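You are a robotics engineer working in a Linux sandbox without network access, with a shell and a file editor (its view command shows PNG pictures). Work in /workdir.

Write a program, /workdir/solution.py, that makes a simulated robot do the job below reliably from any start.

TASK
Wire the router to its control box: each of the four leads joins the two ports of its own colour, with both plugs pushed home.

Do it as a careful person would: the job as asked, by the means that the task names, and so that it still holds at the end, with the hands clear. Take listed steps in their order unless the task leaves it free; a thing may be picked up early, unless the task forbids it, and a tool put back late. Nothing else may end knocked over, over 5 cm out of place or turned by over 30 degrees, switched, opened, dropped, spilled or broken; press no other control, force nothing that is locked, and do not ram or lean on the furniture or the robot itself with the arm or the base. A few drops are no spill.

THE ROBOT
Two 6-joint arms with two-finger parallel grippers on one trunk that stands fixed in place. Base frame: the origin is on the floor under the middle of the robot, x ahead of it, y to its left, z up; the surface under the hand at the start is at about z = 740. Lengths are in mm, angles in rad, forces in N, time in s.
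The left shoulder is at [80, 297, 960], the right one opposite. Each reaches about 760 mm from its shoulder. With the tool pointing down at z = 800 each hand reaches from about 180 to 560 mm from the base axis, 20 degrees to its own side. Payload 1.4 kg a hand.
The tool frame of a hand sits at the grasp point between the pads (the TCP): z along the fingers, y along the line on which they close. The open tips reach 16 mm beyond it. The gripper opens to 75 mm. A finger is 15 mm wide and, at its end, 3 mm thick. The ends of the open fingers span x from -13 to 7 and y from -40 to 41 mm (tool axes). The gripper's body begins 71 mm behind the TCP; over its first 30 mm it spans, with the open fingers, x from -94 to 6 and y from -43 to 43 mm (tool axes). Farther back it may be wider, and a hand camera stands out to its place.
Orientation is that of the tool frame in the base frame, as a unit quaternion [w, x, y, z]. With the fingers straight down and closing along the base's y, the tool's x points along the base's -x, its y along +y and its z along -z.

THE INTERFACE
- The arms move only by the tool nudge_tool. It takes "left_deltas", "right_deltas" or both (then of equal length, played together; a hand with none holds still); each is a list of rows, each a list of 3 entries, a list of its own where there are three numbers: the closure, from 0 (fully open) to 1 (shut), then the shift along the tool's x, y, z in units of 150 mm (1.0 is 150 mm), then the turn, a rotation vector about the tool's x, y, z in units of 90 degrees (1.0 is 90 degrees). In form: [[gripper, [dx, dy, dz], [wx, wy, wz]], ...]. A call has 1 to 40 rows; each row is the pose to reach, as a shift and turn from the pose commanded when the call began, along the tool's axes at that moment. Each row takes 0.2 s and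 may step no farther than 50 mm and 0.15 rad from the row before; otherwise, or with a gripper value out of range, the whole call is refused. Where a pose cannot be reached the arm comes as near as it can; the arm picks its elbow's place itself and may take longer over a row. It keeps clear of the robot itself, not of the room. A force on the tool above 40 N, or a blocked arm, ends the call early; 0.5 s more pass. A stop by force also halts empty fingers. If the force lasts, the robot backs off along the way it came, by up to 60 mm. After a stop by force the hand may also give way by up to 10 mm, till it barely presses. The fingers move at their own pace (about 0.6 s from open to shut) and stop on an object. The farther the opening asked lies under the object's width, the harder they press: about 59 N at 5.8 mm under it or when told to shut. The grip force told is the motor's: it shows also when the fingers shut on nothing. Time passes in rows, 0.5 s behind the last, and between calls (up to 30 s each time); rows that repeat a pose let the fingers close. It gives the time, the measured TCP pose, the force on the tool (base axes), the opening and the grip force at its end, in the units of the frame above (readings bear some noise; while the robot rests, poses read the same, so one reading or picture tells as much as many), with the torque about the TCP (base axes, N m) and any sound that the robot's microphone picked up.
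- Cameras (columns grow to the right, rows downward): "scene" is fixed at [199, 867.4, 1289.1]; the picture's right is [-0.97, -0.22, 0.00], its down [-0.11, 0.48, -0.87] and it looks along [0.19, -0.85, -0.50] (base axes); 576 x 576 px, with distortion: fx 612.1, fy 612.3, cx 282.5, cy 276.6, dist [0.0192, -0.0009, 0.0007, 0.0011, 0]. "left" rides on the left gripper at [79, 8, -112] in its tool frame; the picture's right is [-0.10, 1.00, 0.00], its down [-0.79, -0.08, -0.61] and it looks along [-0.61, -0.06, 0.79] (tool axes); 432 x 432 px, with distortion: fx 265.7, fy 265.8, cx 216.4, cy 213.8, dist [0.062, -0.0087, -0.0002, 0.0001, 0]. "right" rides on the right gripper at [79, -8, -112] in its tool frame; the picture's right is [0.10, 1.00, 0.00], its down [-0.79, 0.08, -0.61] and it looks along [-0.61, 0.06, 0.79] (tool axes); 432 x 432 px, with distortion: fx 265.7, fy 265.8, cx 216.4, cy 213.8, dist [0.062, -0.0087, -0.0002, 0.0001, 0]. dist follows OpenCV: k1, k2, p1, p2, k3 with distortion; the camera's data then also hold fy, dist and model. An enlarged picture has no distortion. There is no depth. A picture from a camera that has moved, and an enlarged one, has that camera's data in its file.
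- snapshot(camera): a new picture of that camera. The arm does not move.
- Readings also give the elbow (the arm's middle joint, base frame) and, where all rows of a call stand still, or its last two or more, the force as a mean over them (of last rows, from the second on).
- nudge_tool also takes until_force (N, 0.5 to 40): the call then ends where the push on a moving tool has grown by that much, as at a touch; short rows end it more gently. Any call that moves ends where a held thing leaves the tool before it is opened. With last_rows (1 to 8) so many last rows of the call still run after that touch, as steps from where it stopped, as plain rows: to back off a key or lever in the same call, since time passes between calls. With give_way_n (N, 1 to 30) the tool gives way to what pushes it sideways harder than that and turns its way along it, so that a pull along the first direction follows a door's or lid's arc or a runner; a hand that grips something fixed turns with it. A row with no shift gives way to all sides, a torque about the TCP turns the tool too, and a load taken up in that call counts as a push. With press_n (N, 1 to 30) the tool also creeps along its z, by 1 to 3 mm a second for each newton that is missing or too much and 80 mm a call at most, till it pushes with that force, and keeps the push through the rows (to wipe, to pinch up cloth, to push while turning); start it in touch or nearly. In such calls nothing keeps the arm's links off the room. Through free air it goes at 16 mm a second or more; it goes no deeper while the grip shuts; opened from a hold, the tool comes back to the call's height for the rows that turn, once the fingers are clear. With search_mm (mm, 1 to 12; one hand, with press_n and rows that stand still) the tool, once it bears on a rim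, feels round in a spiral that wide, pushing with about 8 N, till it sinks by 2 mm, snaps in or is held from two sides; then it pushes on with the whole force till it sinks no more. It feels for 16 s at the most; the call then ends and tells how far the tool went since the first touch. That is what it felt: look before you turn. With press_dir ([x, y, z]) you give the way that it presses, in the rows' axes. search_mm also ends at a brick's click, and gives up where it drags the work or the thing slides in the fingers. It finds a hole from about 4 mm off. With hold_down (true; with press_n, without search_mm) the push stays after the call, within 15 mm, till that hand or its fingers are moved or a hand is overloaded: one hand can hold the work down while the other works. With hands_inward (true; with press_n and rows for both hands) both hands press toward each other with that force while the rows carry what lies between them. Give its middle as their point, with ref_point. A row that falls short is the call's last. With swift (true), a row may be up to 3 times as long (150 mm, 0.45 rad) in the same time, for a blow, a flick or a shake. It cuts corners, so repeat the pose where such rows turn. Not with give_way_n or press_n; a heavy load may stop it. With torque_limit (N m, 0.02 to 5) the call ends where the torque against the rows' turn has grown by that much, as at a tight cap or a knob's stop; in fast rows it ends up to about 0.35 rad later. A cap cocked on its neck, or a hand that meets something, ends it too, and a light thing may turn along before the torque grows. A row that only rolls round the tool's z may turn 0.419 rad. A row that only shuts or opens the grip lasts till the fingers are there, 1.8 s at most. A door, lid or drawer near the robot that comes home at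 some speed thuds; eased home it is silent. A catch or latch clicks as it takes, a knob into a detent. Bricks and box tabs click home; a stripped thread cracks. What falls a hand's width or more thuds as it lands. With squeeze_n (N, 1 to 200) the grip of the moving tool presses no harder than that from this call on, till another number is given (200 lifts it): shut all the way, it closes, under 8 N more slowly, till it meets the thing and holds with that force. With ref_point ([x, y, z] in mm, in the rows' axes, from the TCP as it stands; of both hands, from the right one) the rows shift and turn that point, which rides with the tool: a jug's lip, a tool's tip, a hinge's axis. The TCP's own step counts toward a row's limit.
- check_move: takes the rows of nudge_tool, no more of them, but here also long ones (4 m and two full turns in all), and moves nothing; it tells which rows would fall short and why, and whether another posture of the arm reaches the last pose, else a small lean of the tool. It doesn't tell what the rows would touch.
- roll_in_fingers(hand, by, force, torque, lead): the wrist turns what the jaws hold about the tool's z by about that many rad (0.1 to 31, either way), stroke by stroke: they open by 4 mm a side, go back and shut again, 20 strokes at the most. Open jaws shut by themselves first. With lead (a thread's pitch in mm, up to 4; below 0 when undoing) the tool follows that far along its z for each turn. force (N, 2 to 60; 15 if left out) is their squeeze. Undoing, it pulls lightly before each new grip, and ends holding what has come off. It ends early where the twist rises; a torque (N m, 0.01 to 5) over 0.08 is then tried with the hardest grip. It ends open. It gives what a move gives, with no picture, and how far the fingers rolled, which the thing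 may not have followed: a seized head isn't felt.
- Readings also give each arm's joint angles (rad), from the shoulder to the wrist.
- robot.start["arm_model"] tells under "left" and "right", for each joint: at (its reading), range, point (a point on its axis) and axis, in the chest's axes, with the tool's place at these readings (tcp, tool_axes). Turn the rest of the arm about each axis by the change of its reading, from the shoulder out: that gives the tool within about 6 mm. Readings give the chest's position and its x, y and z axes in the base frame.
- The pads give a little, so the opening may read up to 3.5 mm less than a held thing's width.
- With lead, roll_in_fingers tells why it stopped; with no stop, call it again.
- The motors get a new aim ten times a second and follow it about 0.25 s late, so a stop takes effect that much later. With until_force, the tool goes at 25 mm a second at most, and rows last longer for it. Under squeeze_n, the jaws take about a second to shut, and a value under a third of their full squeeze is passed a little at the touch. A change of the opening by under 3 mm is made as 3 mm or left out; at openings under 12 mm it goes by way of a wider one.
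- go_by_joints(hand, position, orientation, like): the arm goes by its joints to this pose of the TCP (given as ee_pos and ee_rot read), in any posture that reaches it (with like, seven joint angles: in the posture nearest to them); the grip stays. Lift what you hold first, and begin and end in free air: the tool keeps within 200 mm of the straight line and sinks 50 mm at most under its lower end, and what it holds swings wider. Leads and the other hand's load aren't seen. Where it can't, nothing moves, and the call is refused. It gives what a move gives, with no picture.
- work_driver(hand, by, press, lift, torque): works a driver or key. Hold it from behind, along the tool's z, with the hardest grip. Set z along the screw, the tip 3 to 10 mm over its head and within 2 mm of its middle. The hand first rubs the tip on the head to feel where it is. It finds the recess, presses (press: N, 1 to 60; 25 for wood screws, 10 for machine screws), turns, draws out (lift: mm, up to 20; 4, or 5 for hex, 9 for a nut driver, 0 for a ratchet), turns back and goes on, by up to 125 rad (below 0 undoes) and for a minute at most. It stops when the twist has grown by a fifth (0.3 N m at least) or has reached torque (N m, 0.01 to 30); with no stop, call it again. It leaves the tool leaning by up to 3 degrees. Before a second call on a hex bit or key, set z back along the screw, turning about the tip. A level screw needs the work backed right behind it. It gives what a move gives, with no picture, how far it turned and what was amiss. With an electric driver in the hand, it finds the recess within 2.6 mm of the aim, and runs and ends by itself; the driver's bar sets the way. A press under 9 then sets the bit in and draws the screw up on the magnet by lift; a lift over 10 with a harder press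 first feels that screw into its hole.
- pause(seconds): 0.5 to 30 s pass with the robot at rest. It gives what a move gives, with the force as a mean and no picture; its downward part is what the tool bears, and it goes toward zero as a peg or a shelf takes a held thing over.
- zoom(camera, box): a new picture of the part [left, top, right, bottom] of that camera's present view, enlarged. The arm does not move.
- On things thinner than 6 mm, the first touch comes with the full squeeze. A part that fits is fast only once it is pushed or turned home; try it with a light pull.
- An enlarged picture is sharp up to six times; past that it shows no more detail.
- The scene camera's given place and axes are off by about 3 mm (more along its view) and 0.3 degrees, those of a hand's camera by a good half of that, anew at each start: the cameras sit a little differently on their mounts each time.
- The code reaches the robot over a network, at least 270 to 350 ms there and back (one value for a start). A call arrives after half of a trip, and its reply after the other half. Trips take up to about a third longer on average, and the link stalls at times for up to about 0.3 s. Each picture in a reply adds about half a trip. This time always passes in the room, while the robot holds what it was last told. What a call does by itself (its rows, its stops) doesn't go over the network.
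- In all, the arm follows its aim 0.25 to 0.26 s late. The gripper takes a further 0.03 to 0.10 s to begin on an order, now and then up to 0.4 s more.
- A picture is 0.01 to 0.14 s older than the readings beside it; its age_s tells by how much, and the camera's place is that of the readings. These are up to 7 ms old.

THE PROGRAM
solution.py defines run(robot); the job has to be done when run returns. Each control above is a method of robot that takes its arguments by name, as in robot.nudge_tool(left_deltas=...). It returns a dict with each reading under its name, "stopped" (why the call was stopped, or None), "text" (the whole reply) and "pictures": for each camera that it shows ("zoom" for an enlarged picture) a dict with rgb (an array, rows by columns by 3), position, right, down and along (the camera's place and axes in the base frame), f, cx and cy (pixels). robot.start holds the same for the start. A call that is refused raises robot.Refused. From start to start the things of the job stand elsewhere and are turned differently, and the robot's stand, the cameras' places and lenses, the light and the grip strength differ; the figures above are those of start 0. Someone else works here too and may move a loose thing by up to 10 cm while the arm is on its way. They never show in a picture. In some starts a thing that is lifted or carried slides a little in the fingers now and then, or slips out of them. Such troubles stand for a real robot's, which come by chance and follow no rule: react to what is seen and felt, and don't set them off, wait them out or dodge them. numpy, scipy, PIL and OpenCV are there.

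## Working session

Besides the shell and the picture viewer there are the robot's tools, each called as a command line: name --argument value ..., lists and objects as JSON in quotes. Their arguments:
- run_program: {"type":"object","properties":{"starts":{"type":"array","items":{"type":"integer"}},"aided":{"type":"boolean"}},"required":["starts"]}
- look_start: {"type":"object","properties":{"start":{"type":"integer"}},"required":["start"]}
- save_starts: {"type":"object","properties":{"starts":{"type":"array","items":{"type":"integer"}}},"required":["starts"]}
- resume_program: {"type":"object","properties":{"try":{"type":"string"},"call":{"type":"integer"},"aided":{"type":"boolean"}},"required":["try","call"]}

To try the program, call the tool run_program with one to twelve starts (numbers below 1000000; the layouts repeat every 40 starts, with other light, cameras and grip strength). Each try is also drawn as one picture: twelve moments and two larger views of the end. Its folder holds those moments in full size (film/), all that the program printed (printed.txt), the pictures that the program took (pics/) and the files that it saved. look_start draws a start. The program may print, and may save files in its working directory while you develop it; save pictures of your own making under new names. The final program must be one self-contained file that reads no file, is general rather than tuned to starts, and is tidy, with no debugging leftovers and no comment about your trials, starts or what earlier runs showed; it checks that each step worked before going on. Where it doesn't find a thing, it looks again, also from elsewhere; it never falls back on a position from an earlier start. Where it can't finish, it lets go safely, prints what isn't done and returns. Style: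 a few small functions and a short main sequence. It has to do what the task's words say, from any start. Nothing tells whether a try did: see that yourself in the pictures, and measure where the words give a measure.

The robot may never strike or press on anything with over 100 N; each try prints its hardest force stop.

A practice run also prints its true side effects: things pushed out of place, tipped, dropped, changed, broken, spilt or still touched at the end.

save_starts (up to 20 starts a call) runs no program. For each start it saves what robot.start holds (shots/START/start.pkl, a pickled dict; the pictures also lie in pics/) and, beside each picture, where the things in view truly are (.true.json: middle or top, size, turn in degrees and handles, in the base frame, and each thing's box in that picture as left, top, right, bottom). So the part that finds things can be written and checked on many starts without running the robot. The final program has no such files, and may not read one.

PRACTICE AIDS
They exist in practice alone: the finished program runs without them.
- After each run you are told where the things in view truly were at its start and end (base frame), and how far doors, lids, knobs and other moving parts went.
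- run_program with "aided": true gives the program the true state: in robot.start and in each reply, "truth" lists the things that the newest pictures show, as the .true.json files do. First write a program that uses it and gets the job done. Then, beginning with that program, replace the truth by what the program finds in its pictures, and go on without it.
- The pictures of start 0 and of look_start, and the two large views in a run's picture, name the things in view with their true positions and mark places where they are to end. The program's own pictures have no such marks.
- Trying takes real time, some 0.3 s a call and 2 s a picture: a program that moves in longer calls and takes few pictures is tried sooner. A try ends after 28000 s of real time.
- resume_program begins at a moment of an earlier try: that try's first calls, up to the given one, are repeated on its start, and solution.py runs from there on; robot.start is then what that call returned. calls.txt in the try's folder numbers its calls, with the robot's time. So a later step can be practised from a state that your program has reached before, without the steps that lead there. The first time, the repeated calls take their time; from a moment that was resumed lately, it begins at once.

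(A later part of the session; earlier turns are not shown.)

View /workdir/tmp/t.png

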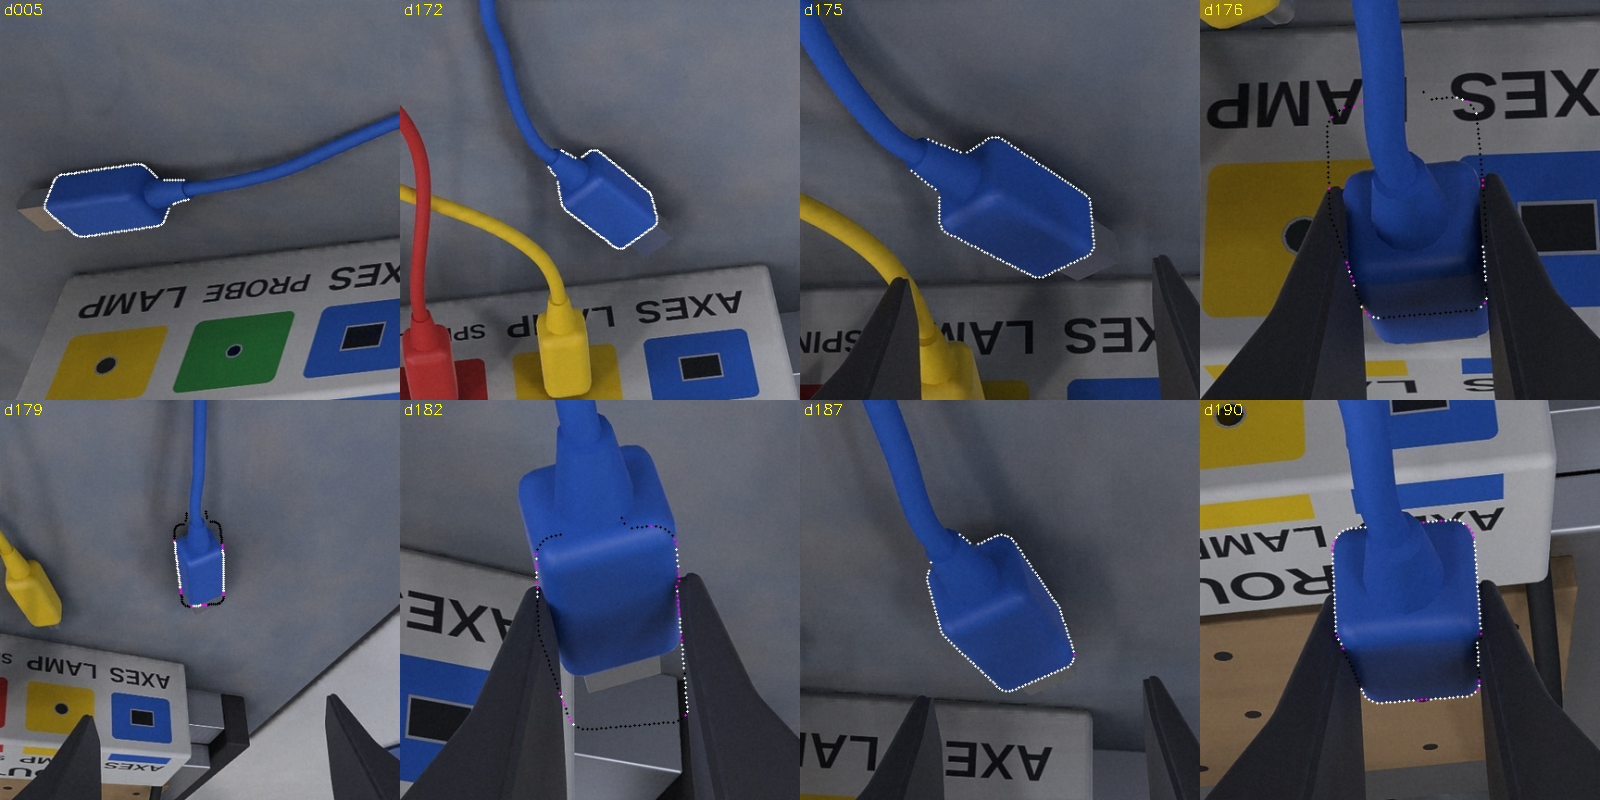

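```bash
cd /workdir && cp -r src tmp/src_v5 && wc -l src/* && cat src/a_geom.py src/b_view.py src/c_model.py
```

```text
   93 src/a_geom.py
  104 src/b_view.py
  167 src/c_model.py
  179 src/d_arm.py
  144 src/e_find.py
  196 src/f_pick.py
  239 src/g_job.py
 1122 total
import collections
import functools
import itertools

import cv2
import numpy as np
from scipy import ndimage
from scipy.optimize import nnls
from scipy.spatial.transform import Rotation

X, Y, Z = np.eye(3)
inv = np.linalg.inv
norm = np.linalg.norm


def pose(place=(0, 0, 0), turn=(0, 0, 0)):
    """A 4x4 transform from a place and a rotation vector or matrix."""
    T = np.eye(4)
    turn = np.asarray(turn, float)
    T[:3, :3] = turn if turn.ndim == 2 else cv2.Rodrigues(turn)[0]
    T[:3, 3] = place
    return T


def rotvec(T):
    return Rotation.from_matrix(T[:3, :3]).as_rotvec()


def carry(T, points):
    return np.asarray(points, float) @ T[:3, :3].T + T[:3, 3]


def gap(A, B):
    """The shift and turn, in the outer frame, that lead from pose A to pose B."""
    return np.r_[B[:3, 3] - A[:3, 3], rotvec(B @ inv(A))]


def shifted(T, step):
    """Pose T shifted, and turned about its own place, along the outer axes."""
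    step = np.r_[step, np.zeros(6 - len(step))]
    return pose(T[:3, 3] + step[:3], pose(turn=step[3:])[:3, :3] @ T[:3, :3])


def heading(T):
    return np.arctan2(T[1, 0], T[0, 0])


def hand_pose(place, yaw, tilt):
    """The tool with its fingers down, tipped forward by tilt and facing yaw."""
    return pose(place, yaw * Z) @ pose(turn=(np.pi - tilt) * Y)


class Chain:
    """The kinematics of one arm."""
    JOINTS = [0, 1, 3, 4, 5, 6]

    def __init__(self, start, side):
        model = start["arm_model"][side]
        self.at, self.range, points, axes = (np.array(model[key], float)[self.JOINTS]
                                             for key in ("at", "range", "point", "axis"))
        chest = pose(start["chest position"], np.array(start["chest axes"]).T)
        self.points = carry(chest, points)
        self.axes = axes @ chest[:3, :3].T / norm(axes, axis=1)[:, None]
        self.tool = chest @ pose(model["tcp"], Rotation.from_matrix(np.array(model["tool_axes"]).T).as_matrix())

    def forward(self, q):
        """The tool's pose and its Jacobian (mm and rad)."""
        T, points, axes = np.eye(4), [], []
        for point, axis, angle in zip(self.points, self.axes, q - self.at):
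            points.append(carry(T, point))
            axes.append(T[:3, :3] @ axis)
            T = T @ pose(point, axis * angle) @ pose(-point)
        T = T @ self.tool
        return T, np.c_[np.cross(axes, T[:3, 3] - np.array(points)), axes].T

    def inverse(self, T, q, margin=0.0):
        """Joint angles for a pose, and by how much (mm) they miss it.

        With a margin, the joints stay that far from their stops and the elbow stays bent.
        """
        weight = np.array([1, 1, 1, 200, 200, 200])
        low, high = self.range[:, 0] + margin, self.range[:, 1] - margin
        low[2] += 0.38 * (margin > 0)
        for _ in range(30):
            here, J = self.forward(q)
            miss, J = gap(here, T) * weight, J * weight[:, None]
            pull = J.T @ miss
            J[:, (q <= low) & (pull < 0) | (q >= high) & (pull > 0)] = 0
            step = np.linalg.solve(J.T @ J + 20 * np.eye(6), J.T @ miss)
            q, last = np.clip(q + step / max(1, abs(step).max() / 0.3), low, high), q
            if abs(q - last).max() < 2e-5:
                break
        return q, norm(miss)


# ---------------------------------------------------------------- pictures

COLOURS = {  # hue, its tolerance (degrees), least saturation
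    "yellow": (49, 11, 0.52), "red": (358, 16, 0.48), "green": (133, 30, 0.38), "blue": (222, 18, 0.52)}


class View:
    """A picture with its camera. T is the camera's pose as the arm reads it."""

    def __init__(self, reply):
        picture = next(iter(reply["pictures"].values()))
        self.rgb = picture["rgb"].astype(np.float32)
        self.size = np.array(self.rgb.shape[1::-1])
        axes = np.array([picture["right"], picture["down"], picture["along"]]).T
        self.T = pose(picture["position"], Rotation.from_matrix(axes).as_matrix())
        self.f = np.array([picture["f"], picture.get("fy", picture["f"])])
        self.centre = np.array([picture["cx"], picture["cy"]])
        self.k1, self.k2 = picture.get("dist", np.zeros(2))[:2]
        self.hsv = cv2.cvtColor(cv2.GaussianBlur(self.rgb, (0, 0), 0.7) / 255, cv2.COLOR_RGB2HSV)
        self.masks = {colour: self.mask(*limits) for colour, limits in COLOURS.items()}
        r, g, b = self.layers = np.moveaxis(cv2.GaussianBlur(self.rgb, (0, 0), 0.6), -1, 0)
        self.strengths = {"red": r - np.maximum(g, b), "green": g - np.maximum(r, b),
                          "blue": b - np.maximum(r, g), "yellow": np.minimum(r, g) - b}

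    def mask(self, hue, tolerance, saturation):
        h, s, v = np.moveaxis(self.hsv, -1, 0)
        vivid = (s * np.maximum(1, v / 0.65) > saturation) & (v > 0.13)
        return (vivid & (abs((h - hue + 180) % 360 - 180) < tolerance)).astype(np.float32)

    def project(self, points):
        """Pixels of points given in the camera's frame."""
        flat = points[..., :2] / np.maximum(points[..., 2:], 1)
        r2 = np.minimum((flat ** 2).sum(-1, keepdims=True), 3)
        return self.centre + self.f * flat * (1 + self.k1 * r2 + self.k2 * r2 ** 2)

    def pixels(self, points):
        """Pixels of points given in the base frame."""
        return self.project(carry(inv(self.T), points))


def sample(image, pixels, outside=0.0):
    return ndimage.map_coordinates(image, [pixels[..., 1], pixels[..., 0]], order=1, cval=outside)


def find_edges(view, colour, pixels, normals, reach, faint):
    """How far out along each normal the nearest border of that colour lies (nan: none).

    With faint, any contrast counts where the colour's own border is lost in reflections.
    """
    steps = np.arange(-reach - 4, reach + 4.01, 0.5)
    lines, rows = pixels[:, None] + steps[:, None] * normals[:, None], np.arange(len(pixels))

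    def slope(level):
        return ndimage.gaussian_filter1d(level, 1.6, axis=1, order=1)

    def nearest(contrast, allowed):
        mid = contrast[:, 8:-8]
        peaks = allowed & (mid > contrast[:, 7:-9]) & (mid >= contrast[:, 9:-7])
        at = np.argmin(np.where(peaks, abs(steps[8:-8]), 1e9), axis=1)
        a, b, c = (contrast[rows, at + 8 + k] for k in (-1, 0, 1))
        return np.where(peaks[rows, at], steps[at + 8] + 0.25 * (a - c) / np.minimum(a - 2 * b + c, -1e-6), np.nan)

    level = sample(view.strengths[colour], lines, np.nan)
    fall, inner, outer = -slope(level), level[:, 2:-14], level[:, 14:-2]
    offsets = nearest(fall, (fall[:, 8:-8] > 2) & (inner > 18) & (inner - outer > 16) & (outer < 0.55 * inner))
    if faint:
        change = norm([slope(sample(layer, lines, np.nan)) for layer in view.layers], axis=0)
        strong = change[:, 8:-8] > np.maximum(3, 0.5 * change[:, 8:-8].max(1, keepdims=True))
        offsets = np.where(np.isnan(offsets), nearest(change, strong), offsets)
    return offsets


def fit_outline(view, outline, guess, spread, reach, faint=0):
    """Fits a thing's pose in the base frame to its coloured borders, up to reach pixels from guess.

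    outline(view, T) lists (colour, points, pixel normals). The fit is drawn toward guess, whose
    uncertainty along and about its own axes is spread. Once the reach has shrunk to faint, faint
    borders count too. Gives the pose and the share of the outline that matched.
    """
    T, prior = guess, 1 / np.asarray(spread, float) ** 2
    for reach in [r for r in (40, 24, 16, 10, 6, 4, 3, 3) if r <= reach]:
        parts = outline(view, T)
        points, normals = (np.vstack([part[k] for part in parts]) for k in (1, 2))
        offsets = np.concatenate([find_edges(view, colour, view.pixels(carry(T, p)), n, reach, reach <= faint)
                                  for colour, p, n in parts])
        found = np.isfinite(offsets)
        if found.sum() < 12:
            return T, 0.0
        points, normals = points[found], normals[found]
        aims = (view.pixels(carry(T, points)) * normals).sum(1) + offsets[found]

        def misses(T):
            return (view.pixels(carry(T, points)) * normals).sum(1) - aims

        for scale in np.geomspace(reach / 2, max(reach / 6, 0.35), 4):
            miss = misses(T)
            J = np.array([misses(T @ pose(e[:3], e[3:])) - miss for e in np.eye(6) * 1e-4]).T * 1e4
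            weight = 1 / (1 + (miss / scale) ** 2) ** 2 / max(scale, 1) ** 2
            step = np.linalg.solve(J.T * weight @ J + np.diag(prior),
                                   -J.T @ (weight * miss) + prior * gap(np.eye(4), inv(T) @ guess))
            T = T @ pose(step[:3], step[3:])
    return T, (abs(misses(T)) < 0.8).sum() / len(found)


# ---------------------------------------------------------------- the things
# A plug's frame sits in the middle of its body's front face, a port's in its mouth; x points inward.

BODY_LENGTH, BODY_HEIGHT = 32.0, 16.0
SLEEVE_LENGTH, SLEEVE_RADII = 12.0, (5.0, 3.2)
BODY_WIDTH = {"yellow": 16.0, "red": 16.0, "green": 16.0, "blue": 18.0}
BODY_ROUND = {"yellow": 4.15, "red": 4.15, "green": 4.15, "blue": 2.85}
PIN_LENGTH = {"yellow": 10.0, "red": 10.0, "green": 14.0, "blue": 13.0}
PORT_PITCH, PLATE_HALF, STRIPE, PANEL_TOP = 46.0, (18.0, 15.0), (3.0, 13.0), 23.0
TABLE, PORT_HEIGHT = 740.0, 785.0
HOME_GAPS = (0.8, 1.3, 1.3, 1.3)  # how far a plug may seem to stand out, check by check
LYING = TABLE + BODY_HEIGHT / 2
MIDDLE = pose(-BODY_LENGTH / 2 * X)
PORT_Y = PORT_PITCH * (1.5 - np.arange(4))


def plug_hulls(colour):
    """Points on the plug's two convex parts, its body and its sleeve."""
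    k = np.arange(700) + 0.5
    height, angle = 1 - k / 350, k * np.pi * (3 - np.sqrt(5))
    ball = np.c_[height, np.sqrt(1 - height ** 2)[:, None] * np.c_[np.cos(angle), np.sin(angle)]]
    half = np.array([BODY_LENGTH, BODY_WIDTH[colour], BODY_HEIGHT]) / 2
    body = np.sign(ball) * (half - BODY_ROUND[colour]) + BODY_ROUND[colour] * ball - half[0] * X
    angle = np.linspace(0, 2 * np.pi, 48, endpoint=False)
    ring = np.c_[0 * angle, np.cos(angle), np.sin(angle)]
    sleeve = np.vstack([ring * SLEEVE_RADII[0], ring * SLEEVE_RADII[1] - SLEEVE_LENGTH * X]) - BODY_LENGTH * X
    return body, sleeve


@functools.lru_cache(None)
def plug_outline(colour):
    hulls = plug_hulls(colour)

    def outline(view, T):
        rims = []
        for hull in hulls:
            pixels = view.pixels(carry(T, hull)).astype(np.float32)
            order = cv2.convexHull(pixels, returnPoints=False)[:, 0]
            rims.append((hull[np.r_[order, order[0]]], pixels[np.r_[order, order[0]]]))
        parts = []
        for (points, pixels), (_, other), count in zip(rims, rims[::-1], (130, 50)):
            way = np.r_[0, np.cumsum(norm(np.diff(pixels, axis=0), axis=1))]
            at = np.linspace(0, way[-1], count, endpoint=False)
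            side = np.diff(pixels, axis=0)[np.searchsorted(way, at, "right") - 1]
            normals = side[:, ::-1] * [1, -1] / norm(side, axis=1)[:, None]
            points = np.array([np.interp(at, way, c) for c in points.T]).T
            free = [cv2.pointPolygonTest(other, tuple(p), True) < -2 for p in view.pixels(carry(T, points))]
            free &= points[:, 0] > 0.7 - BODY_LENGTH - SLEEVE_LENGTH
            parts.append((colour, points[free], normals[free]))
        return parts
    return outline


def panel_outline(order):
    """The borders of a panel's four plates and of the stripes on its top, from left to right."""
    (wide, high), along = PLATE_HALF, np.linspace(-0.75, 0.75, 10)[:, None]
    sides = [(s * high * Z + along * wide * Y, s * Y) for s in (1, -1)]
    sides += [(s * wide * Y + along * high * Z, -s * Z) for s in (1, -1)]
    sides += [(x * X + PANEL_TOP * Z + along * wide * Y, s * Y) for x, s in zip(STRIPE, (-1, 1))]
    points = np.vstack([side[0] for side in sides])
    tangents = np.repeat([side[1] for side in sides], len(along), axis=0)

    def outline(view, T):
        parts = []
        for colour, y in zip(order, PORT_Y):
            side = view.pixels(carry(T, points + y * Y + tangents)) - view.pixels(carry(T, points + y * Y))
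            parts.append((colour, points + y * Y, side[:, ::-1] * [-1, 1] / norm(side, axis=1)[:, None]))
        return parts
    return outline


class Panel:
    """A row of four ports: its pose, its colours from left to right, and how far each plug stands out."""

    def __init__(self, T, order):
        self.T, self.order, self.outline, self.gaps, self.arm = T, order, panel_outline(order), {}, None

    def place(self, colour):
        return pose(PORT_Y[self.order.index(colour)] * Y)

    def port(self, colour):
        return self.T @ self.place(colour)

    def blocks(self):
        """The space (lowest and highest corner) that the box behind the panel and its plugs take up."""
        plugs = [([-44 - self.gaps[colour], y - 9, -8], [0, y + 9, 8])
                 for colour, y in zip(self.order, PORT_Y) if colour in self.gaps]
        return np.array([([0, -102, TABLE - PORT_HEIGHT], [250, 102, PANEL_TOP])] + plugs, float)


def corners(low, high):
    return np.array(list(itertools.product(*zip(low, high))), float)


def level_grid(middle, half, height, cell):
    xs, ys = (np.arange(m - h, m + h, cell) for m, h in zip(middle, half))
    return np.stack(np.broadcast_arrays(xs[:, None], ys, height), -1)


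def spot_panels(view):
    """Rows of four plates in a picture, the clearest first."""
    found, cell = [], PORT_PITCH / 16
    for yaw in np.radians([0, -12, 12, -24, 24]):
        grid = carry(pose(turn=yaw * Z), level_grid((560, view.T[1, 3]), (220, 480), PORT_HEIGHT, cell))
        plates, pixels = {}, view.pixels(grid)
        for colour, mask in view.masks.items():
            level = sample(mask, pixels)
            flank = cv2.blur(level, (3, 7))
            plates[colour] = cv2.blur(level, (11, 7)) - (np.roll(flank, 9, 1) + np.roll(flank, -9, 1)) / 2
        for order in itertools.permutations(COLOURS):
            row = np.array([np.roll(plates[colour], -round(y / cell), 1) for colour, y in zip(order, PORT_Y)])
            score = (row.mean(0) + row.min(0)) / 2
            at = np.unravel_index(score.argmax(), score.shape)
            found.append((score[at], pose(grid[at], yaw * Z), order))
    panels = []
    for score, T, order in sorted(found, key=lambda entry: -entry[0]):
        if score > 0.45 and all(norm(T[:3, 3] - panel.T[:3, 3]) > 150 for panel in panels):
            panels.append(Panel(T, order))
    return panels


def plug_pattern(yaw, cell):
    """Weights that answer to a plug seen from above: its colour on body and sleeve, none around them."""
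    along, across = np.moveaxis(carry(pose(turn=-yaw * Z), level_grid((1, 1), (41, 41), 0, cell)), -1, 0)[:2]
    across = abs(across)
    zones = [(1.0, (abs(along) < 14) & (across < 6.5)), (0.3, (abs(along + 25) < 7) & (across < 2.5)),
             (-0.7, (abs(along) < 16) & (abs(across - 17) < 3)), (-0.3, (abs(along + 29) < 6) & (abs(across - 12) < 3)),
             (-0.4, (abs(along - 29) < 5) & (across < 8))]
    return sum(weight * zone / zone.sum() for weight, zone in zones).astype(np.float32)


def spot_plugs(view, colour, middle, half, hidden=(), least=0.7):
    """Where plugs of that colour seem to lie on the table within half of middle, the likeliest first.

    hidden lists the corners of things that are to be overlooked.
    """
    mask, cell = view.masks[colour].copy(), 2.0
    for points in hidden:
        cv2.fillConvexPoly(mask, cv2.convexHull(view.pixels(points).clip(-3000, 3000).astype(np.int32)), 0)
    grid = level_grid(middle, np.add(half, 40), LYING, cell)
    disc, yaws = cv2.getStructuringElement(cv2.MORPH_ELLIPSE, (7, 7)), np.radians(np.arange(0, 360, 10))
    level = cv2.morphologyEx(sample(mask, view.pixels(grid)), cv2.MORPH_CLOSE, disc)  # fills in glare
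    scores = np.array([cv2.filter2D(level, -1, plug_pattern(yaw, cell)) for yaw in yaws])
    best = scores.max(0) * (abs(grid[..., :2] - middle[:2]) <= half).all(-1)
    plugs = []
    while best.max() > least and len(plugs) < 4:
        i, j = np.unravel_index(best.argmax(), best.shape)
        plugs.append(pose(grid[i, j], yaws[scores[:, i, j].argmax()] * Z) @ inv(MIDDLE))
        away = norm(grid - grid[i, j], axis=-1)
        best[(away < 24) | (away < 70) & (best < 1)] = 0
    return plugs


def aim_at_panel(view, panel, T):
    """Shifts a rough panel pose across the picture until its plates cover their colours."""
    score, reach = 0, int(0.24 * view.f[0])
    for colour, y in zip(panel.order, PORT_Y):
        plate = np.zeros(view.size[::-1], np.float32)
        for grow, weight in ((5, -0.8), (0, 1)):
            half = np.r_[0, np.add(PLATE_HALF, grow)]
            cv2.fillConvexPoly(plate, cv2.convexHull(view.pixels(carry(T, corners(-half, half) + y * Y)).astype(np.int32)), weight)
        score = score + cv2.matchTemplate(np.pad(view.masks[colour], reach), plate, cv2.TM_CCORR)
    shift = np.array(cv2.minMaxLoc(score)[3]) - reach
    ray = carry(inv(view.T), T[:3, 3])
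    return view.T @ pose(np.r_[shift / view.f * ray[2], 0]) @ inv(view.T) @ T
```

```bash
cd /workdir && cat src/d_arm.py src/e_find.py
```

```text
# ---------------------------------------------------------------- the arms

FULL_OPENING, SAFE_HEIGHT = 75.0, 880.0
STAND_FRONT = 192.0  # with the hand at the table, its camera has to stay ahead of the robot's stand
STIFFNESS = np.array([80, 80, 80, 10, 10, 10]) * 1e3  # of the joints, N mm / rad
FLEX = 1e-3  # how far the hand tips up per newton of push, rad
CARE = np.array([0.4, 1, 1, 30, 30, 30])  # how much a plug's errors count, per mm and rad


class Setback(Exception):
    """A step did not work out, so the plug has to be looked for anew."""


def slack(q):
    """How far friction holds each joint behind its order (rad)."""
    return np.array([7, 14 + 19 * np.sin(abs(q[1])), 17, 16, 12, 10]) * 1e-3


def steadiest_change(J, step, lead, limit):
    """The joint change for a small step. Joints rather keep their direction, as turning round is inexact."""
    J, best = J * CARE[:, None], (np.inf, None)
    for way in np.array(list(itertools.product((1, -1), repeat=6))):
        size, miss = nnls(np.vstack([J * way, 8 * np.eye(6)]), np.r_[CARE * step, np.zeros(6)], maxiter=100)
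        doubt = 0.1 * (way * limit - lead) * norm(J, axis=0)
        best = min(best, (np.hypot(miss, norm(doubt[size > 0])), way * size), key=lambda entry: entry[0])
    return best[1]


class Arm:
    """One arm, ordered joint by joint so that friction and softness can be made up for.

    Each joint's order exceeds its measured angle q by lead (friction) and load (a push that is asked for).
    """

    def __init__(self, robot, side):
        self.robot, self.side, self.chain = robot, side, Chain(robot.start, side)
        self.sign = 1 if side == "left" else -1
        self.opening, self.error, self.parked, self.tried = FULL_OPENING, np.eye(4), False, []
        self.take(robot.start)
        self.slacken()
        self.lens = View({"pictures": {side: robot.start["pictures"][side]}})
        self.camera = inv(self.T) @ self.lens.T

    def take(self, reply):
        w, x, y, z = reply[self.side + "_ee_rot"]
        self.T = pose(reply[self.side + "_ee_pos"], Rotation.from_quat([x, y, z, w]).as_matrix())
        self.q = self.chain.inverse(self.T, np.array(reply[self.side + "_joint angles"])[Chain.JOINTS])[0]
        self.width, self.heard, self.reply = reply[self.side + "_width"], reply.get("heard") or "", reply

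    def slacken(self):
        """After a stop, the robot's order is the measured pose."""
        self.order, self.lead, self.load = self.q.copy(), np.zeros(6), np.zeros(6)

    def sync(self):
        """Gives the present order anew as an absolute pose, since nudges only add to the last."""
        T = self.chain.forward(self.order)[0]
        x, y, z, w = Rotation.from_matrix(T[:3, :3]).as_quat()
        was = self.T  #D
        try:
            self.take(self.robot.go_by_joints(hand=self.side, position=T[:3, 3].tolist(), orientation=[w, x, y, z],
                                              like=list(self.reply[self.side + "_joint angles"])))
        except self.robot.Refused:
            print('REFUSED sync')  #D
            return
        if norm(gap(was, self.T)[:3]) > 3: say(self, 'SYNC moved', gap(was, self.T) * DEG, (self.order - self.q) * 1e3)  #D
        self.lead = np.clip(self.order - self.q, -slack(self.q), slack(self.q))

    def play(self, orders, **options):
        """Plays joint orders, one a row. False if the robot stopped on the way."""
        steps, self.error, self.parked = [], np.eye(4), False
        for order in np.clip(orders, *self.chain.range.T):
            last = steps[-1] if steps else self.order
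            step = self.chain.forward((last + order) / 2)[1] @ (order - last)
            count = int(max(norm(step[:3]) / 46, norm(step[3:]) / 0.135, abs(order - last).max() / 0.25)) + 1
            steps += list(np.linspace(last, order, count + 1)[1:])
        for first in range(0, len(steps), 40):
            origin, part = inv(self.chain.forward(self.order)[0]), steps[first:first + 40]
            rows = [[1 - self.opening / FULL_OPENING, (D[:3, 3] / 150).tolist(), (rotvec(D) * 2 / np.pi).tolist()]
                    for D in (origin @ self.chain.forward(order)[0] for order in part)]
            self.take(self.robot.nudge_tool(**{self.side + "_deltas": rows}, **options))
            self.order = part[-1]
            if self.reply["stopped"] or "out of reach" in self.reply["text"]:
                say(self, 'STOP', [line for line in self.reply["text"].split("\n") if "out of reach" in line])  #D
                self.slacken()
                return False
        return True

    def travel(self, *goals, speed=40.0):
        """Moves along straight lines, by speed mm a row. False if the robot stopped on the way."""
        T, q, orders = self.T, self.q, []
        for goal in goals:
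            step = gap(T, goal)
            count = int(max(norm(step[:3]) / speed, norm(step[3:]) / 0.11)) + 1
            for k in range(1, count + 1):
                q, last = self.chain.inverse(shifted(T, step * k / count), q, 0.05)[0], q
                self.lead = np.where(abs(q - last) > 1e-3, np.sign(q - last) * slack(q), self.lead)
                orders.append(q + self.lead)
            T = goal
        self.load = np.zeros(6)
        arrived = self.play(orders + orders[-1:] * 3)
        if arrived: rec('travel', self.side, self.order, self.q, self.lead, orders[-1] - orders[max(len(orders) - 2, 0)], self.width)  #D
        return arrived

    def adjust(self, part, goal, force=0, gain=0.9):
        """Moves a part that rides with the tool a little toward goal, pushing along goal's x with force."""
        J, limit, before = self.chain.forward(self.q)[1], slack(self.q), self.q
        J[:3] += np.cross(J[3:].T, part[:3, 3] - self.T[:3, 3]).T
        J = np.kron(np.eye(2), goal[:3, :3].T) @ J
        change = gain * steadiest_change(J, gap(inv(goal) @ part, np.eye(4)), self.lead, limit)
        load = force * (J[0] / STIFFNESS + np.linalg.lstsq(J, np.r_[0, 0, 0, FLEX * Y], rcond=1e-4)[0])
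        lead = np.where(abs(change) > 3e-4, 0.9 * np.sign(change) * limit + 0.1 * self.lead, self.lead)
        order = self.order + change + lead - self.lead + load - self.load
        ramp = np.linspace(self.order, order, min(int(abs(load - self.load).max() / 0.04), 11) + 2)[1:]
        self.load = load
        if self.play([*ramp, order, order]):
            moved = self.q - before
            self.lead = np.clip(lead + change - moved, -limit, limit)
            if not force:
                self.lead = np.where(abs(moved) > 1.5e-3, np.sign(moved) * limit, self.lead)

    def settle(self, part, goal, tolerance):
        """Adjusts until a part, given in the tool's frame, is at goal by the readings."""
        for _ in range(2):
            if norm(CARE * gap(inv(goal) @ self.T @ part, np.eye(4))) > tolerance:
                self.adjust(self.T @ part, goal)

    def relax(self):
        """Stops pushing."""
        order, self.load = self.order - self.load, np.zeros(6)
        self.play(np.linspace(self.order, order, 4))

    def grip(self, opening):
        self.opening = opening
        self.play([self.order] * 5)

    def is_laden(self):
        return self.opening == 0 and 12 < self.width < 28

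    def holds(self, colour):
        """Whether the fingers lie flat on the sides of a plug."""
        return self.is_laden() and -2.4 < self.width - BODY_WIDTH[colour] < 0.5

    def reaches(self, *goals):
        """Whether the tool can take these poses near the table, with room to spare in the joints."""
        q = self.chain.at
        for goal in goals:
            q, miss = self.chain.inverse(goal, q, 0.1)
            if miss > 0.5 or (goal @ self.camera)[0, 3] < STAND_FRONT:
                return False
        return True

    def look(self, points=None, margin=0):
        """A picture, enlarged to the given points."""
        if points is None:
            reply = self.robot.snapshot(camera=self.side)
        else:
            self.lens.T = self.error @ self.T @ self.camera
            pixels = np.clip(self.lens.pixels(points), 0, self.lens.size)
            half = np.clip(np.ptp(pixels, axis=0).max() / 2 + margin, 36, self.lens.size.min() / 2)
            middle = np.clip((pixels.min(0) + pixels.max(0)) / 2, half, self.lens.size - half)
            reply = self.robot.zoom(camera=self.side, box=np.r_[middle - half, middle + half].round().tolist())
        if reply.get("heard"): print('HEARD in look', reply["heard"])  #D
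        view = View(reply)
        view.T = self.error @ self.T @ self.camera
        return view

    def rise(self, goal):
        """Goes up above everything on the table, and from there to goal."""
        up = shifted(self.T, max(SAFE_HEIGHT - self.T[2, 3], 0) * Z)
        self.opening = FULL_OPENING if self.T[2, 3] > SAFE_HEIGHT - 20 else self.opening
        arrived = self.travel(up, goal)
        self.sync()
        return arrived

    def park(self):
        if not self.parked:
            self.parked = self.rise(hand_pose((290, 470 * self.sign, 1010), 0.3 * self.sign, 0.1))


# ---------------------------------------------------------------- finding things

def plug_corners(plug):
    return carry(plug, corners((-44, -9, -8), (8, 9, 8)))


def fit_lying(view, colour, guess):
    """The pose of a plug that lies about there, and the share of its outline that is seen."""
    reach = 8 * view.f[0] / norm(guess[:3, 3] - view.T[:3, 3])
    T, share = fit_outline(view, plug_outline(colour), guess, [15, 15, 15, 0.07, 0.07, 0.3], reach)
    return T, share * (abs((T @ MIDDLE)[2, 3] - LYING) < 30)


def with_sleeve(view, colour, T, share):
    """Marks a plug's fit down, to half at most, if its sleeve does not show."""
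    sleeve = carry(T, np.linspace(-36, -46, 6)[:, None] * X)
    return T, share * (0.5 + 0.5 * sample(view.masks[colour], view.pixels(sleeve)).mean())


def best_fit(fits):
    return max(fits, key=lambda fit: fit[1])


def take_turn(arms, arm):
    """Gets the other arm out of this one's way."""
    next(other for other in arms if other is not arm).park()
    return arm


def overlook(arm, x, y):
    """Takes a wide picture of the table in front of a panel at about x, y."""
    arm.rise(hand_pose((250, y, 1020), 0, np.arctan2(x - 135, 315) - 0.56))
    if arm.width < FULL_OPENING - 5:
        arm.grip(FULL_OPENING)
    return arm.look()


def level(eye, T):
    """The turn about the eye that makes a panel seen at T level and brings it to its true height."""
    error = np.eye(4)
    for _ in range(3):
        slopes = np.cross([T[:3, 3] - eye, T[:3, 1]], Z)[:, :2]
        turn = pose(eye, np.r_[np.linalg.solve(slopes, [PORT_HEIGHT - T[2, 3], -T[2, 1]]), 0]) @ pose(-eye)
        T, error = turn @ T, turn @ error
    return error


def measure_gaps(view, panel, T):
    """Notes which ports of a panel seen at T hold a plug, and how far each stands out."""
    panel.gaps = {}
    for colour in COLOURS:
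        port, fits = T @ panel.place(colour), []
        for out, play in ((0, 0), (4, 0), (4, 1), (8, 1), (12, 1)):  # a plug that stands out may droop
            spread = [3, 0.3 + 0.6 * play, 0.3, 0.02, 0.02 + 0.03 * play, 0.1]
            plug, share = fit_outline(view, plug_outline(colour), port @ pose(-out * X), spread, 4)
            fits.append(with_sleeve(view, colour, plug, share - 0.08 * play))
        plug, score = best_fit(fits)
        if score > 0.27:
            panel.gaps[colour] = -(inv(port) @ plug)[0, 3]
        if score > 0.15: print(colour, '%.2f %.1f' % (score, -(inv(port) @ plug)[0, 3]), end='; ')  #D


def measure_panel(arm, view, panel):
    """Measures a panel from above, and learns from it how the camera truly leans."""
    spread = [30, 30, 30, 0.1, 0.1, 0.1]
    rough = fit_outline(view, panel.outline, aim_at_panel(view, panel, panel.T), spread, 6)[0]
    close = arm.look(carry(rough, corners((-45, -100, -15), (15, 100, 23))))
    T, share = fit_outline(close, panel.outline, rough, spread, 10)
    draw(close, panel.outline, T, 'panel')  #D
    if share < 0.4:
        print('PANEL unclear', share)  #D
        return False
    measure_gaps(close, panel, T)
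    arm.error = level(view.T[:3, 3], T)
    view.T, T = arm.error @ view.T, arm.error @ T
    panel.T = pose(T[:3, 3], heading(T) * Z)
    print('panel', panel.order[0], round(share, 2), show(T))  #D
    return True


def find_panels(arms):
    """Both panels, the left one first."""
    panels = []
    for (x, y), arm in itertools.product([(650, 170), (560, 60), (650, 320), (480, 200)], arms):
        view = overlook(take_turn(arms, arm), x, y * arm.sign)
        panel = next((panel for panel in spot_panels(view)
                      if all(norm(panel.T[:3, 3] - known.T[:3, 3]) > 150 for known in panels)), None)
        if panel and measure_panel(arm, view, panel):
            panels.append(panel)
        if len(panels) == 2:
            panels.sort(key=lambda panel: -panel.T[1, 3])
            panels[0].arm, panels[1].arm = arms
            return panels
    raise Setback("the two rows of ports were not found")


def survey(arms, panel, aside=0):
    """Measures a panel anew, and gives a wide picture of the table before it."""
    view = overlook(take_turn(arms, panel.arm), panel.T[0, 3], panel.T[1, 3] + aside * panel.arm.sign)
    measure_panel(panel.arm, view, panel)
    return view


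def spot_loose(view, colour, panels, viewed):
    """Where plugs of that colour seem to lie in the survey of one panel."""
    hidden = [carry(panel.T, corners(low - margin, high + margin)) for panel in panels for low, high in panel.blocks()
              for margin in [np.array([2, 2, 2] if panel is viewed else [15, 30, 5])]]
    return spot_plugs(view, colour, viewed.T[:3, 3] - 130 * X, (190, 380), hidden)


def lead_order(arms, panels):
    """The colours from the lead nearest to the ports on, so that none gets covered. The widest span comes last."""
    view, table = survey(arms, panels[0]), level_grid(panels[0].T[:2, 3] - (130, 160), (125, 300), TABLE, 3)
    seen = {colour: sample(mask, view.pixels(table)).sum(1) + 1e-6 for colour, mask in view.masks.items()}
    widest = max(COLOURS, key=lambda colour: panels[0].port(colour)[1, 3] - panels[1].port(colour)[1, 3])
    return sorted(COLOURS, key=lambda colour: (colour == widest, -np.average(table[:, 0, 0], weights=seen[colour])))


def measure_lying(arm, colour, rough):
    """Takes a close look at a spotted plug, which may point either way. None if it is no plug."""
    view, flipped = arm.look(plug_corners(rough), 12), rough @ MIDDLE @ pose(turn=np.pi * Z) @ inv(MIDDLE)
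    plug, score = best_fit(with_sleeve(view, colour, *fit_lying(view, colour, guess)) for guess in (rough, flipped))
    draw(view, plug_outline(colour), plug, 'plug'); print('plug', colour, round(score, 2), show(plug))  #D
    if score < 0.42:
        return None
    eye, middle = view.T[:3, 3], (plug @ MIDDLE)[:3, 3]
    return pose(eye + (middle - eye) * (LYING - eye[2]) / (middle[2] - eye[2]), heading(plug) * Z) @ inv(MIDDLE)


def find_plug(arms, panels, panel, colour):
    """The loose plug farthest toward a panel's side (None if one sits in the port), and the picture that shows it."""
    for viewed, aside in itertools.product([panel] + [p for p in panels if p is not panel], (0, 110, -110)):
        view, found = survey(arms, viewed, aside), None
        if colour in panel.gaps:
            return None, view
        for rough in spot_loose(view, colour, panels, viewed):
            if found is None or (rough[1, 3] - found[1, 3]) * panel.arm.sign > 100:
                plug = measure_lying(viewed.arm, colour, rough)
                found = found if plug is None else plug
        if found is not None:
            return found, view
    raise Setback("no loose plug was seen")
```

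```bash
cd /workdir && cat src/f_pick.py; cat tmp/dbg.py
```

```text
# ---------------------------------------------------------------- taking a plug and laying it down

GRASP = hand_pose((-24, 0, 12.5), 0, np.radians(32))  # the tool in the frame of the plug it holds
Grasp = collections.namedtuple("Grasp", "cost pose opening firm")


def hand_points(opening):
    """Points on the fingers, the gripper's body and the camera, in the tool's frame."""
    fingers = np.linspace((8, -5, opening / 2 + 3, 16), (8, -70, opening / 2 + 28, -58), 7)
    return np.array([(x, y, z) for back, front, half, z in [*fingers, (6, -94, 45, -72), (105, 70, 22, -100)]
                     for x in np.linspace(back, front, 4) for y in (-half, 0, half)])


def tip_points(opening, width):
    """Points that the fingertips pass as they shut on a plug, in the tool's frame."""
    return np.array([(x, side * y, 16) for x in (-5, 2, 8) for side in (1, -1)
                     for y in np.linspace(width / 2, opening / 2 + 3, 9)])


def clearance(points, panels):
    """How near the points come to the boxes and to what is plugged into them."""
    return min(np.maximum(low - local, local - high).max(1).min()
               for panel in panels for local in [carry(inv(panel.T), points)] for low, high in panel.blocks())


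def clutter(view, colour, plug):
    """A function that tells how deep points, given in a lying plug's frame, reach into the other leads.

    Those are taken to be as high as they look wide.
    """
    widths = [cv2.distanceTransform(mask.astype(np.uint8), cv2.DIST_L2, 3)
              for name, mask in view.masks.items() if name != colour]
    heights = np.minimum(np.max(widths, axis=0) * 2 * norm(plug[:3, 3] - view.T[:3, 3]) / view.f[0], BODY_HEIGHT)

    def depth(points):
        below = view.pixels(carry(plug, points * (X + Y) - 4 * Z))
        return np.maximum(sample(heights, below) - BODY_HEIGHT / 2 - points[:, 2], 0)
    return depth


@functools.lru_cache(None)
def grasps(width):
    """Ways to take a lying plug, the plainest first.

    The hand may stand swung against the plug, as the fingers turn it, and leave less room on either side.
    It may also lean or stay high, but such a grasp is only firm enough to lay the plug elsewhere.
    """
    ways, stances = [], [(0, 3), (0, 7), (11, 2), (-11, 2), (22, 0.5), (-22, 0.5)]
    for swing, (lean, above), left, right in itertools.product(np.linspace(-45, 45, 13), stances, *[(7.5, 3, 0)] * 2):
        turn = pose(turn=np.radians(lean) * X) @ pose(turn=np.radians(swing) * Z)
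        T = pose((left - right) / 2 * Y) @ MIDDLE @ turn @ inv(MIDDLE) @ GRASP
        opening = width + left + right + 0.36 * abs(swing) + 0.14 * abs(lean)
        lift = above - BODY_HEIGHT / 2 - carry(T, tip_points(opening, width))[:, 2].min()
        cost = abs(swing) + abs(lean) / 2 + 4 * lift + 1.4 * (15 - left - right) + 5 * (0 in (left, right))
        if lift < 4.4:
            ways.append(Grasp(cost, shifted(T, lift * Z), opening, (lean, above) == stances[0]))
    return sorted(ways, key=lambda way: way.cost)


def best_grasp(arm, colour, plug, panels, room=7, depth=None):
    """The easiest new way to take a plug, with so much room (mm) to the boxes and least depth in other leads."""
    best, width = Grasp(np.inf, GRASP, 0, False), BODY_WIDTH[colour]
    reaches = functools.lru_cache(None)(lambda turn: arm.reaches(plug @ way.pose, shifted(plug @ way.pose, 60 * Z)))
    for way in grasps(width):
        if way.cost > best.cost:
            break
        cost = way.cost + 6 * max(room - clearance(carry(plug @ way.pose, hand_points(way.opening)), panels), 0)
        cost += 20 * sum(norm(gap(T, plug @ way.pose) * [1, 1, 1, 200, 200, 200]) < 45 for T in arm.tried)
        if depth:
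            cost += 10 * depth(carry(way.pose, tip_points(way.opening, width))).max()
        if cost < best.cost and reaches(way.pose[:3, :3].tobytes()):
            best = way._replace(cost=cost)
    return best


def reaches_port(arm, port):
    return arm.reaches(*(port @ pose(x * X) @ GRASP for x in (-70, 30)))


def plugging_arm(arms, panel, colour, preferred):
    return max(arms, key=lambda arm: (reaches_port(arm, panel.port(colour)), arm is preferred))


def choose_arm(arms, colour, plug, port, panels):
    """The arm that takes the plug most easily, best one that also reaches the port."""
    costs = {arm: best_grasp(arm, colour, plug, panels).cost + 10 * (arm.sign * (port[1, 3] + plug[1, 3]) < 0)
             + 45 * (not reaches_port(arm, port)) for arm in arms}
    print('costs', {a.side: round(c) if c < 1e9 else 'x' for a, c in costs.items()})  #D
    if min(costs.values()) == np.inf:
        raise Setback("the plug is out of reach")
    return min(arms, key=costs.get)


def upright(arm, plug):
    """Where the readings will put a plug seen from here once the hand is at it.

    A lying plug looks leaning by as much as the hand is turned from where it is read.
    """
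    flat, middle, tool = pose(turn=heading(plug) * Z), (plug @ MIDDLE)[:3, 3], arm.T[:3, 3]
    lean = pose(turn=np.clip(rotvec(plug @ inv(flat)), -0.1, 0.1))
    return pose(tool + carry(inv(lean), middle - tool)) @ lean @ flat @ inv(MIDDLE)


def see_lying(arm, colour, plug, doubt):
    """Looks again for a plug that lay there, give or take doubt (mm). Gives its pose and the picture."""
    view = arm.look(plug_corners(plug), doubt + 10)
    guesses = spot_plugs(view, colour, (plug @ MIDDLE)[:3, 3], (doubt, doubt), least=0.5)
    fits = [fit_lying(view, colour, guess) for guess in guesses + [plug @ pose(y * Y) for y in (0, 4, -4)]]
    seen, share = best_fit((T, share * (norm(gap(plug, T)[:3]) < doubt) * (T[:3, 0] @ plug[:3, 0] > 0.8)) for T, share in fits)
    draw(view, plug_outline(colour), seen, 'plug'); print('plug', colour, round(share, 2), show(seen))  #D
    if share < 0.4:
        raise Setback("the plug is not where it was seen")
    return seen, view


def hover(arm, colour, plug, panels, room):
    """Looks at a lying plug from above. Gives its pose, the grasp, and how far to draw it back before lifting it."""
    arm.rise(plug @ pose((-35, 0, 100)) @ best_grasp(arm, colour, plug, panels, room).pose)
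    seen, view = see_lying(arm, colour, plug, 70)
    if norm(gap(plug, upright(arm, seen))[:2]) > 35:  # it has been moved
        plug = pose(np.r_[upright(arm, seen)[:2, 3], LYING], heading(seen) * Z)
    depth = clutter(view, colour, seen)
    way = best_grasp(arm, colour, plug, panels, room, depth)
    print('way', round(way.cost, 0), show(way.pose @ inv(GRASP)), round(way.opening), way.firm)  #D
    if way.cost == np.inf:
        raise Setback("the plug is out of reach")
    arm.tried.append(plug @ way.pose)
    crossed = depth(np.linspace((-15, 0, -8), (PIN_LENGTH[colour] + 8, 0, -8), 40)).max() > 1
    backs = (back for back in (40, 25) if crossed
             and clearance(carry(plug @ way.pose @ inv(GRASP) @ pose(-back * X) @ GRASP, hand_points(20)), panels) > 7)
    return seen, way, next(backs, 0)


def close_in(arm, colour, seen, way):
    """Brings the open fingers down around a lying plug, looking again on the way."""
    arm.opening = way.opening
    for height in (50, 26):
        if not arm.travel(shifted(upright(arm, seen), height * Z) @ way.pose, speed=height / 2):
            raise Setback("the hand met something")
        seen = see_lying(arm, colour, seen, 18)[0]
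    goal = upright(arm, seen)
    for height in (17, 9, 0):
        arm.adjust(arm.T @ inv(way.pose), shifted(goal, height * Z), gain=1)
        say(arm, 'down', height, gap(inv(goal) @ arm.T @ inv(way.pose), pose(height * Z)) * DEG)  #D
    arm.settle(inv(way.pose), goal, 1.8)
    if (arm.T @ inv(way.pose))[2, 3] > goal[2, 3] + 4.5:
        say(arm, 'blocked', gap(inv(goal) @ arm.T @ inv(way.pose), np.eye(4)) * DEG)  #D
        raise Setback("the fingers do not get down beside the plug")


def pick(arm, colour, plug, panels, room):
    """Takes a lying plug, draws it out from under a cable that crosses its front, and lifts it."""
    seen, way, back = hover(arm, colour, plug, panels, room)
    close_in(arm, colour, seen, way)
    arm.grip(0)
    say(arm, 'shut', 'BACK %d' % back if back else '')  #D
    if not arm.holds(colour): arm.look(plug_corners(arm.T @ inv(GRASP)), 20)  #D
    if not arm.is_laden():
        raise Setback("the fingers did not shut on the plug")
    if back:
        arm.travel(arm.T @ inv(GRASP) @ pose((-back, 0, 6)) @ GRASP, speed=8)
        arm.look(plug_corners(arm.T @ inv(GRASP)), 80)  #D
    arm.travel(shifted(arm.T, 60 * Z), speed=15)
    if not (way.firm and arm.holds(colour)):
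        raise Setback("the plug needs a better place for a firm grasp")


def let_go(arm):
    if arm.opening == 0:
        arm.grip(max(arm.width + 11, 28))
    arm.travel(arm.T @ pose(-45 * Z), speed=12)


def resting_place(movers, view, colour, plug, port, panels):
    """A free place, from beside a lying plug to before its port, where these arms can lay it down and take it."""
    depth, patch = clutter(view, colour, plug), level_grid((-18, 0), (30, 24), -BODY_HEIGHT / 2, 3).reshape(-1, 3)
    middle, hand, places = (plug @ MIDDLE)[:3, 3], carry(GRASP, hand_points(33)), []
    for away, part, turned in itertools.product(range(55, 190, 8), np.linspace(0, 1, 7), (1, 0.75, 0.5, 0.25, 0)):
        spot = np.array([port[0, 3] - away, middle[1] + part * (port[1, 3] - middle[1]), LYING])
        place = pose(spot, turned * heading(plug) * Z) @ inv(MIDDLE)
        cost = abs(norm(spot - middle) - 30) / 4 + 15 * (1 - turned) * abs(heading(plug))
        cost += 60 * depth(carry(inv(plug) @ place, patch)).mean() + 6 * max(14 - clearance(carry(place, hand), panels), 0)
        places.append((cost, place))
    places.sort(key=lambda entry: entry[0])
    return next((place for _, place in places
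                 if all(arm.reaches(place @ GRASP, shifted(place @ GRASP, 60 * Z)) for arm in movers)), plug)


def put_down(arm, held, place):
    """Lays the held plug on the table."""
    goal = shifted(place @ inv(held), 4 * Z)
    arm.travel(shifted(goal, 60 * Z), speed=20)
    arm.travel(goal, speed=10)
    say(arm, 'put down', show(place))  #D


np.set_printoptions(precision=1,suppress=True,linewidth=200)
DEG=np.array([1,1,1,57.296,57.296,57.296])
NP=[0];IM=[None]
def show(T): return '(%.1f %.1f %.1f | %.1f %.1f %.1f)'%(*T[:3,3],*Rotation.from_matrix(T[:3,:3]).as_euler('xyz',degrees=True))
def draw(view,outline,T,tag,faint=False,keep=False,over=False):
    im=IM[0] if over else view.rgb.astype(np.uint8).copy()
    for c,p,n in outline(view,T):
        uv=view.pixels(carry(T,p));off=find_edges(view,c,uv,n,3,faint)
        for u,o in zip(uv,off): cv2.circle(im,tuple(np.round(u).clip(-9,999).astype(int)),1,(0,0,0) if np.isnan(o) else (255,255,255) if abs(o)<.8 else (255,0,255),-1)
    IM[0]=im
    if not over: NP[0]+=1
    cv2.imwrite('d%03d.jpg'%(NP[0]),im[...,::-1]);print('[%d]'%NP[0],end=' ') if not over else 0
def say(a,*k):
    r=a.reply;s=a.side
    print('%.0fs'%r['time'],s[0],*k,'F',np.array(r[s+'_contact_force']).round(),'w',a.width,r['stopped'] or '',a.heard)
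import builtins
def print(*k,**o):
    with open('log.txt','a') as f: builtins.print(*k,**o,file=f)
    if k and isinstance(k[0],str) and (k[0].startswith(('Not done','All eight'))): builtins.print(*k)
def rec(*k):
    import json
    with open('rec.jsonl','a') as f: f.write(json.dumps([x.tolist() if hasattr(x,'tolist') else x for x in k])+'\n')
```

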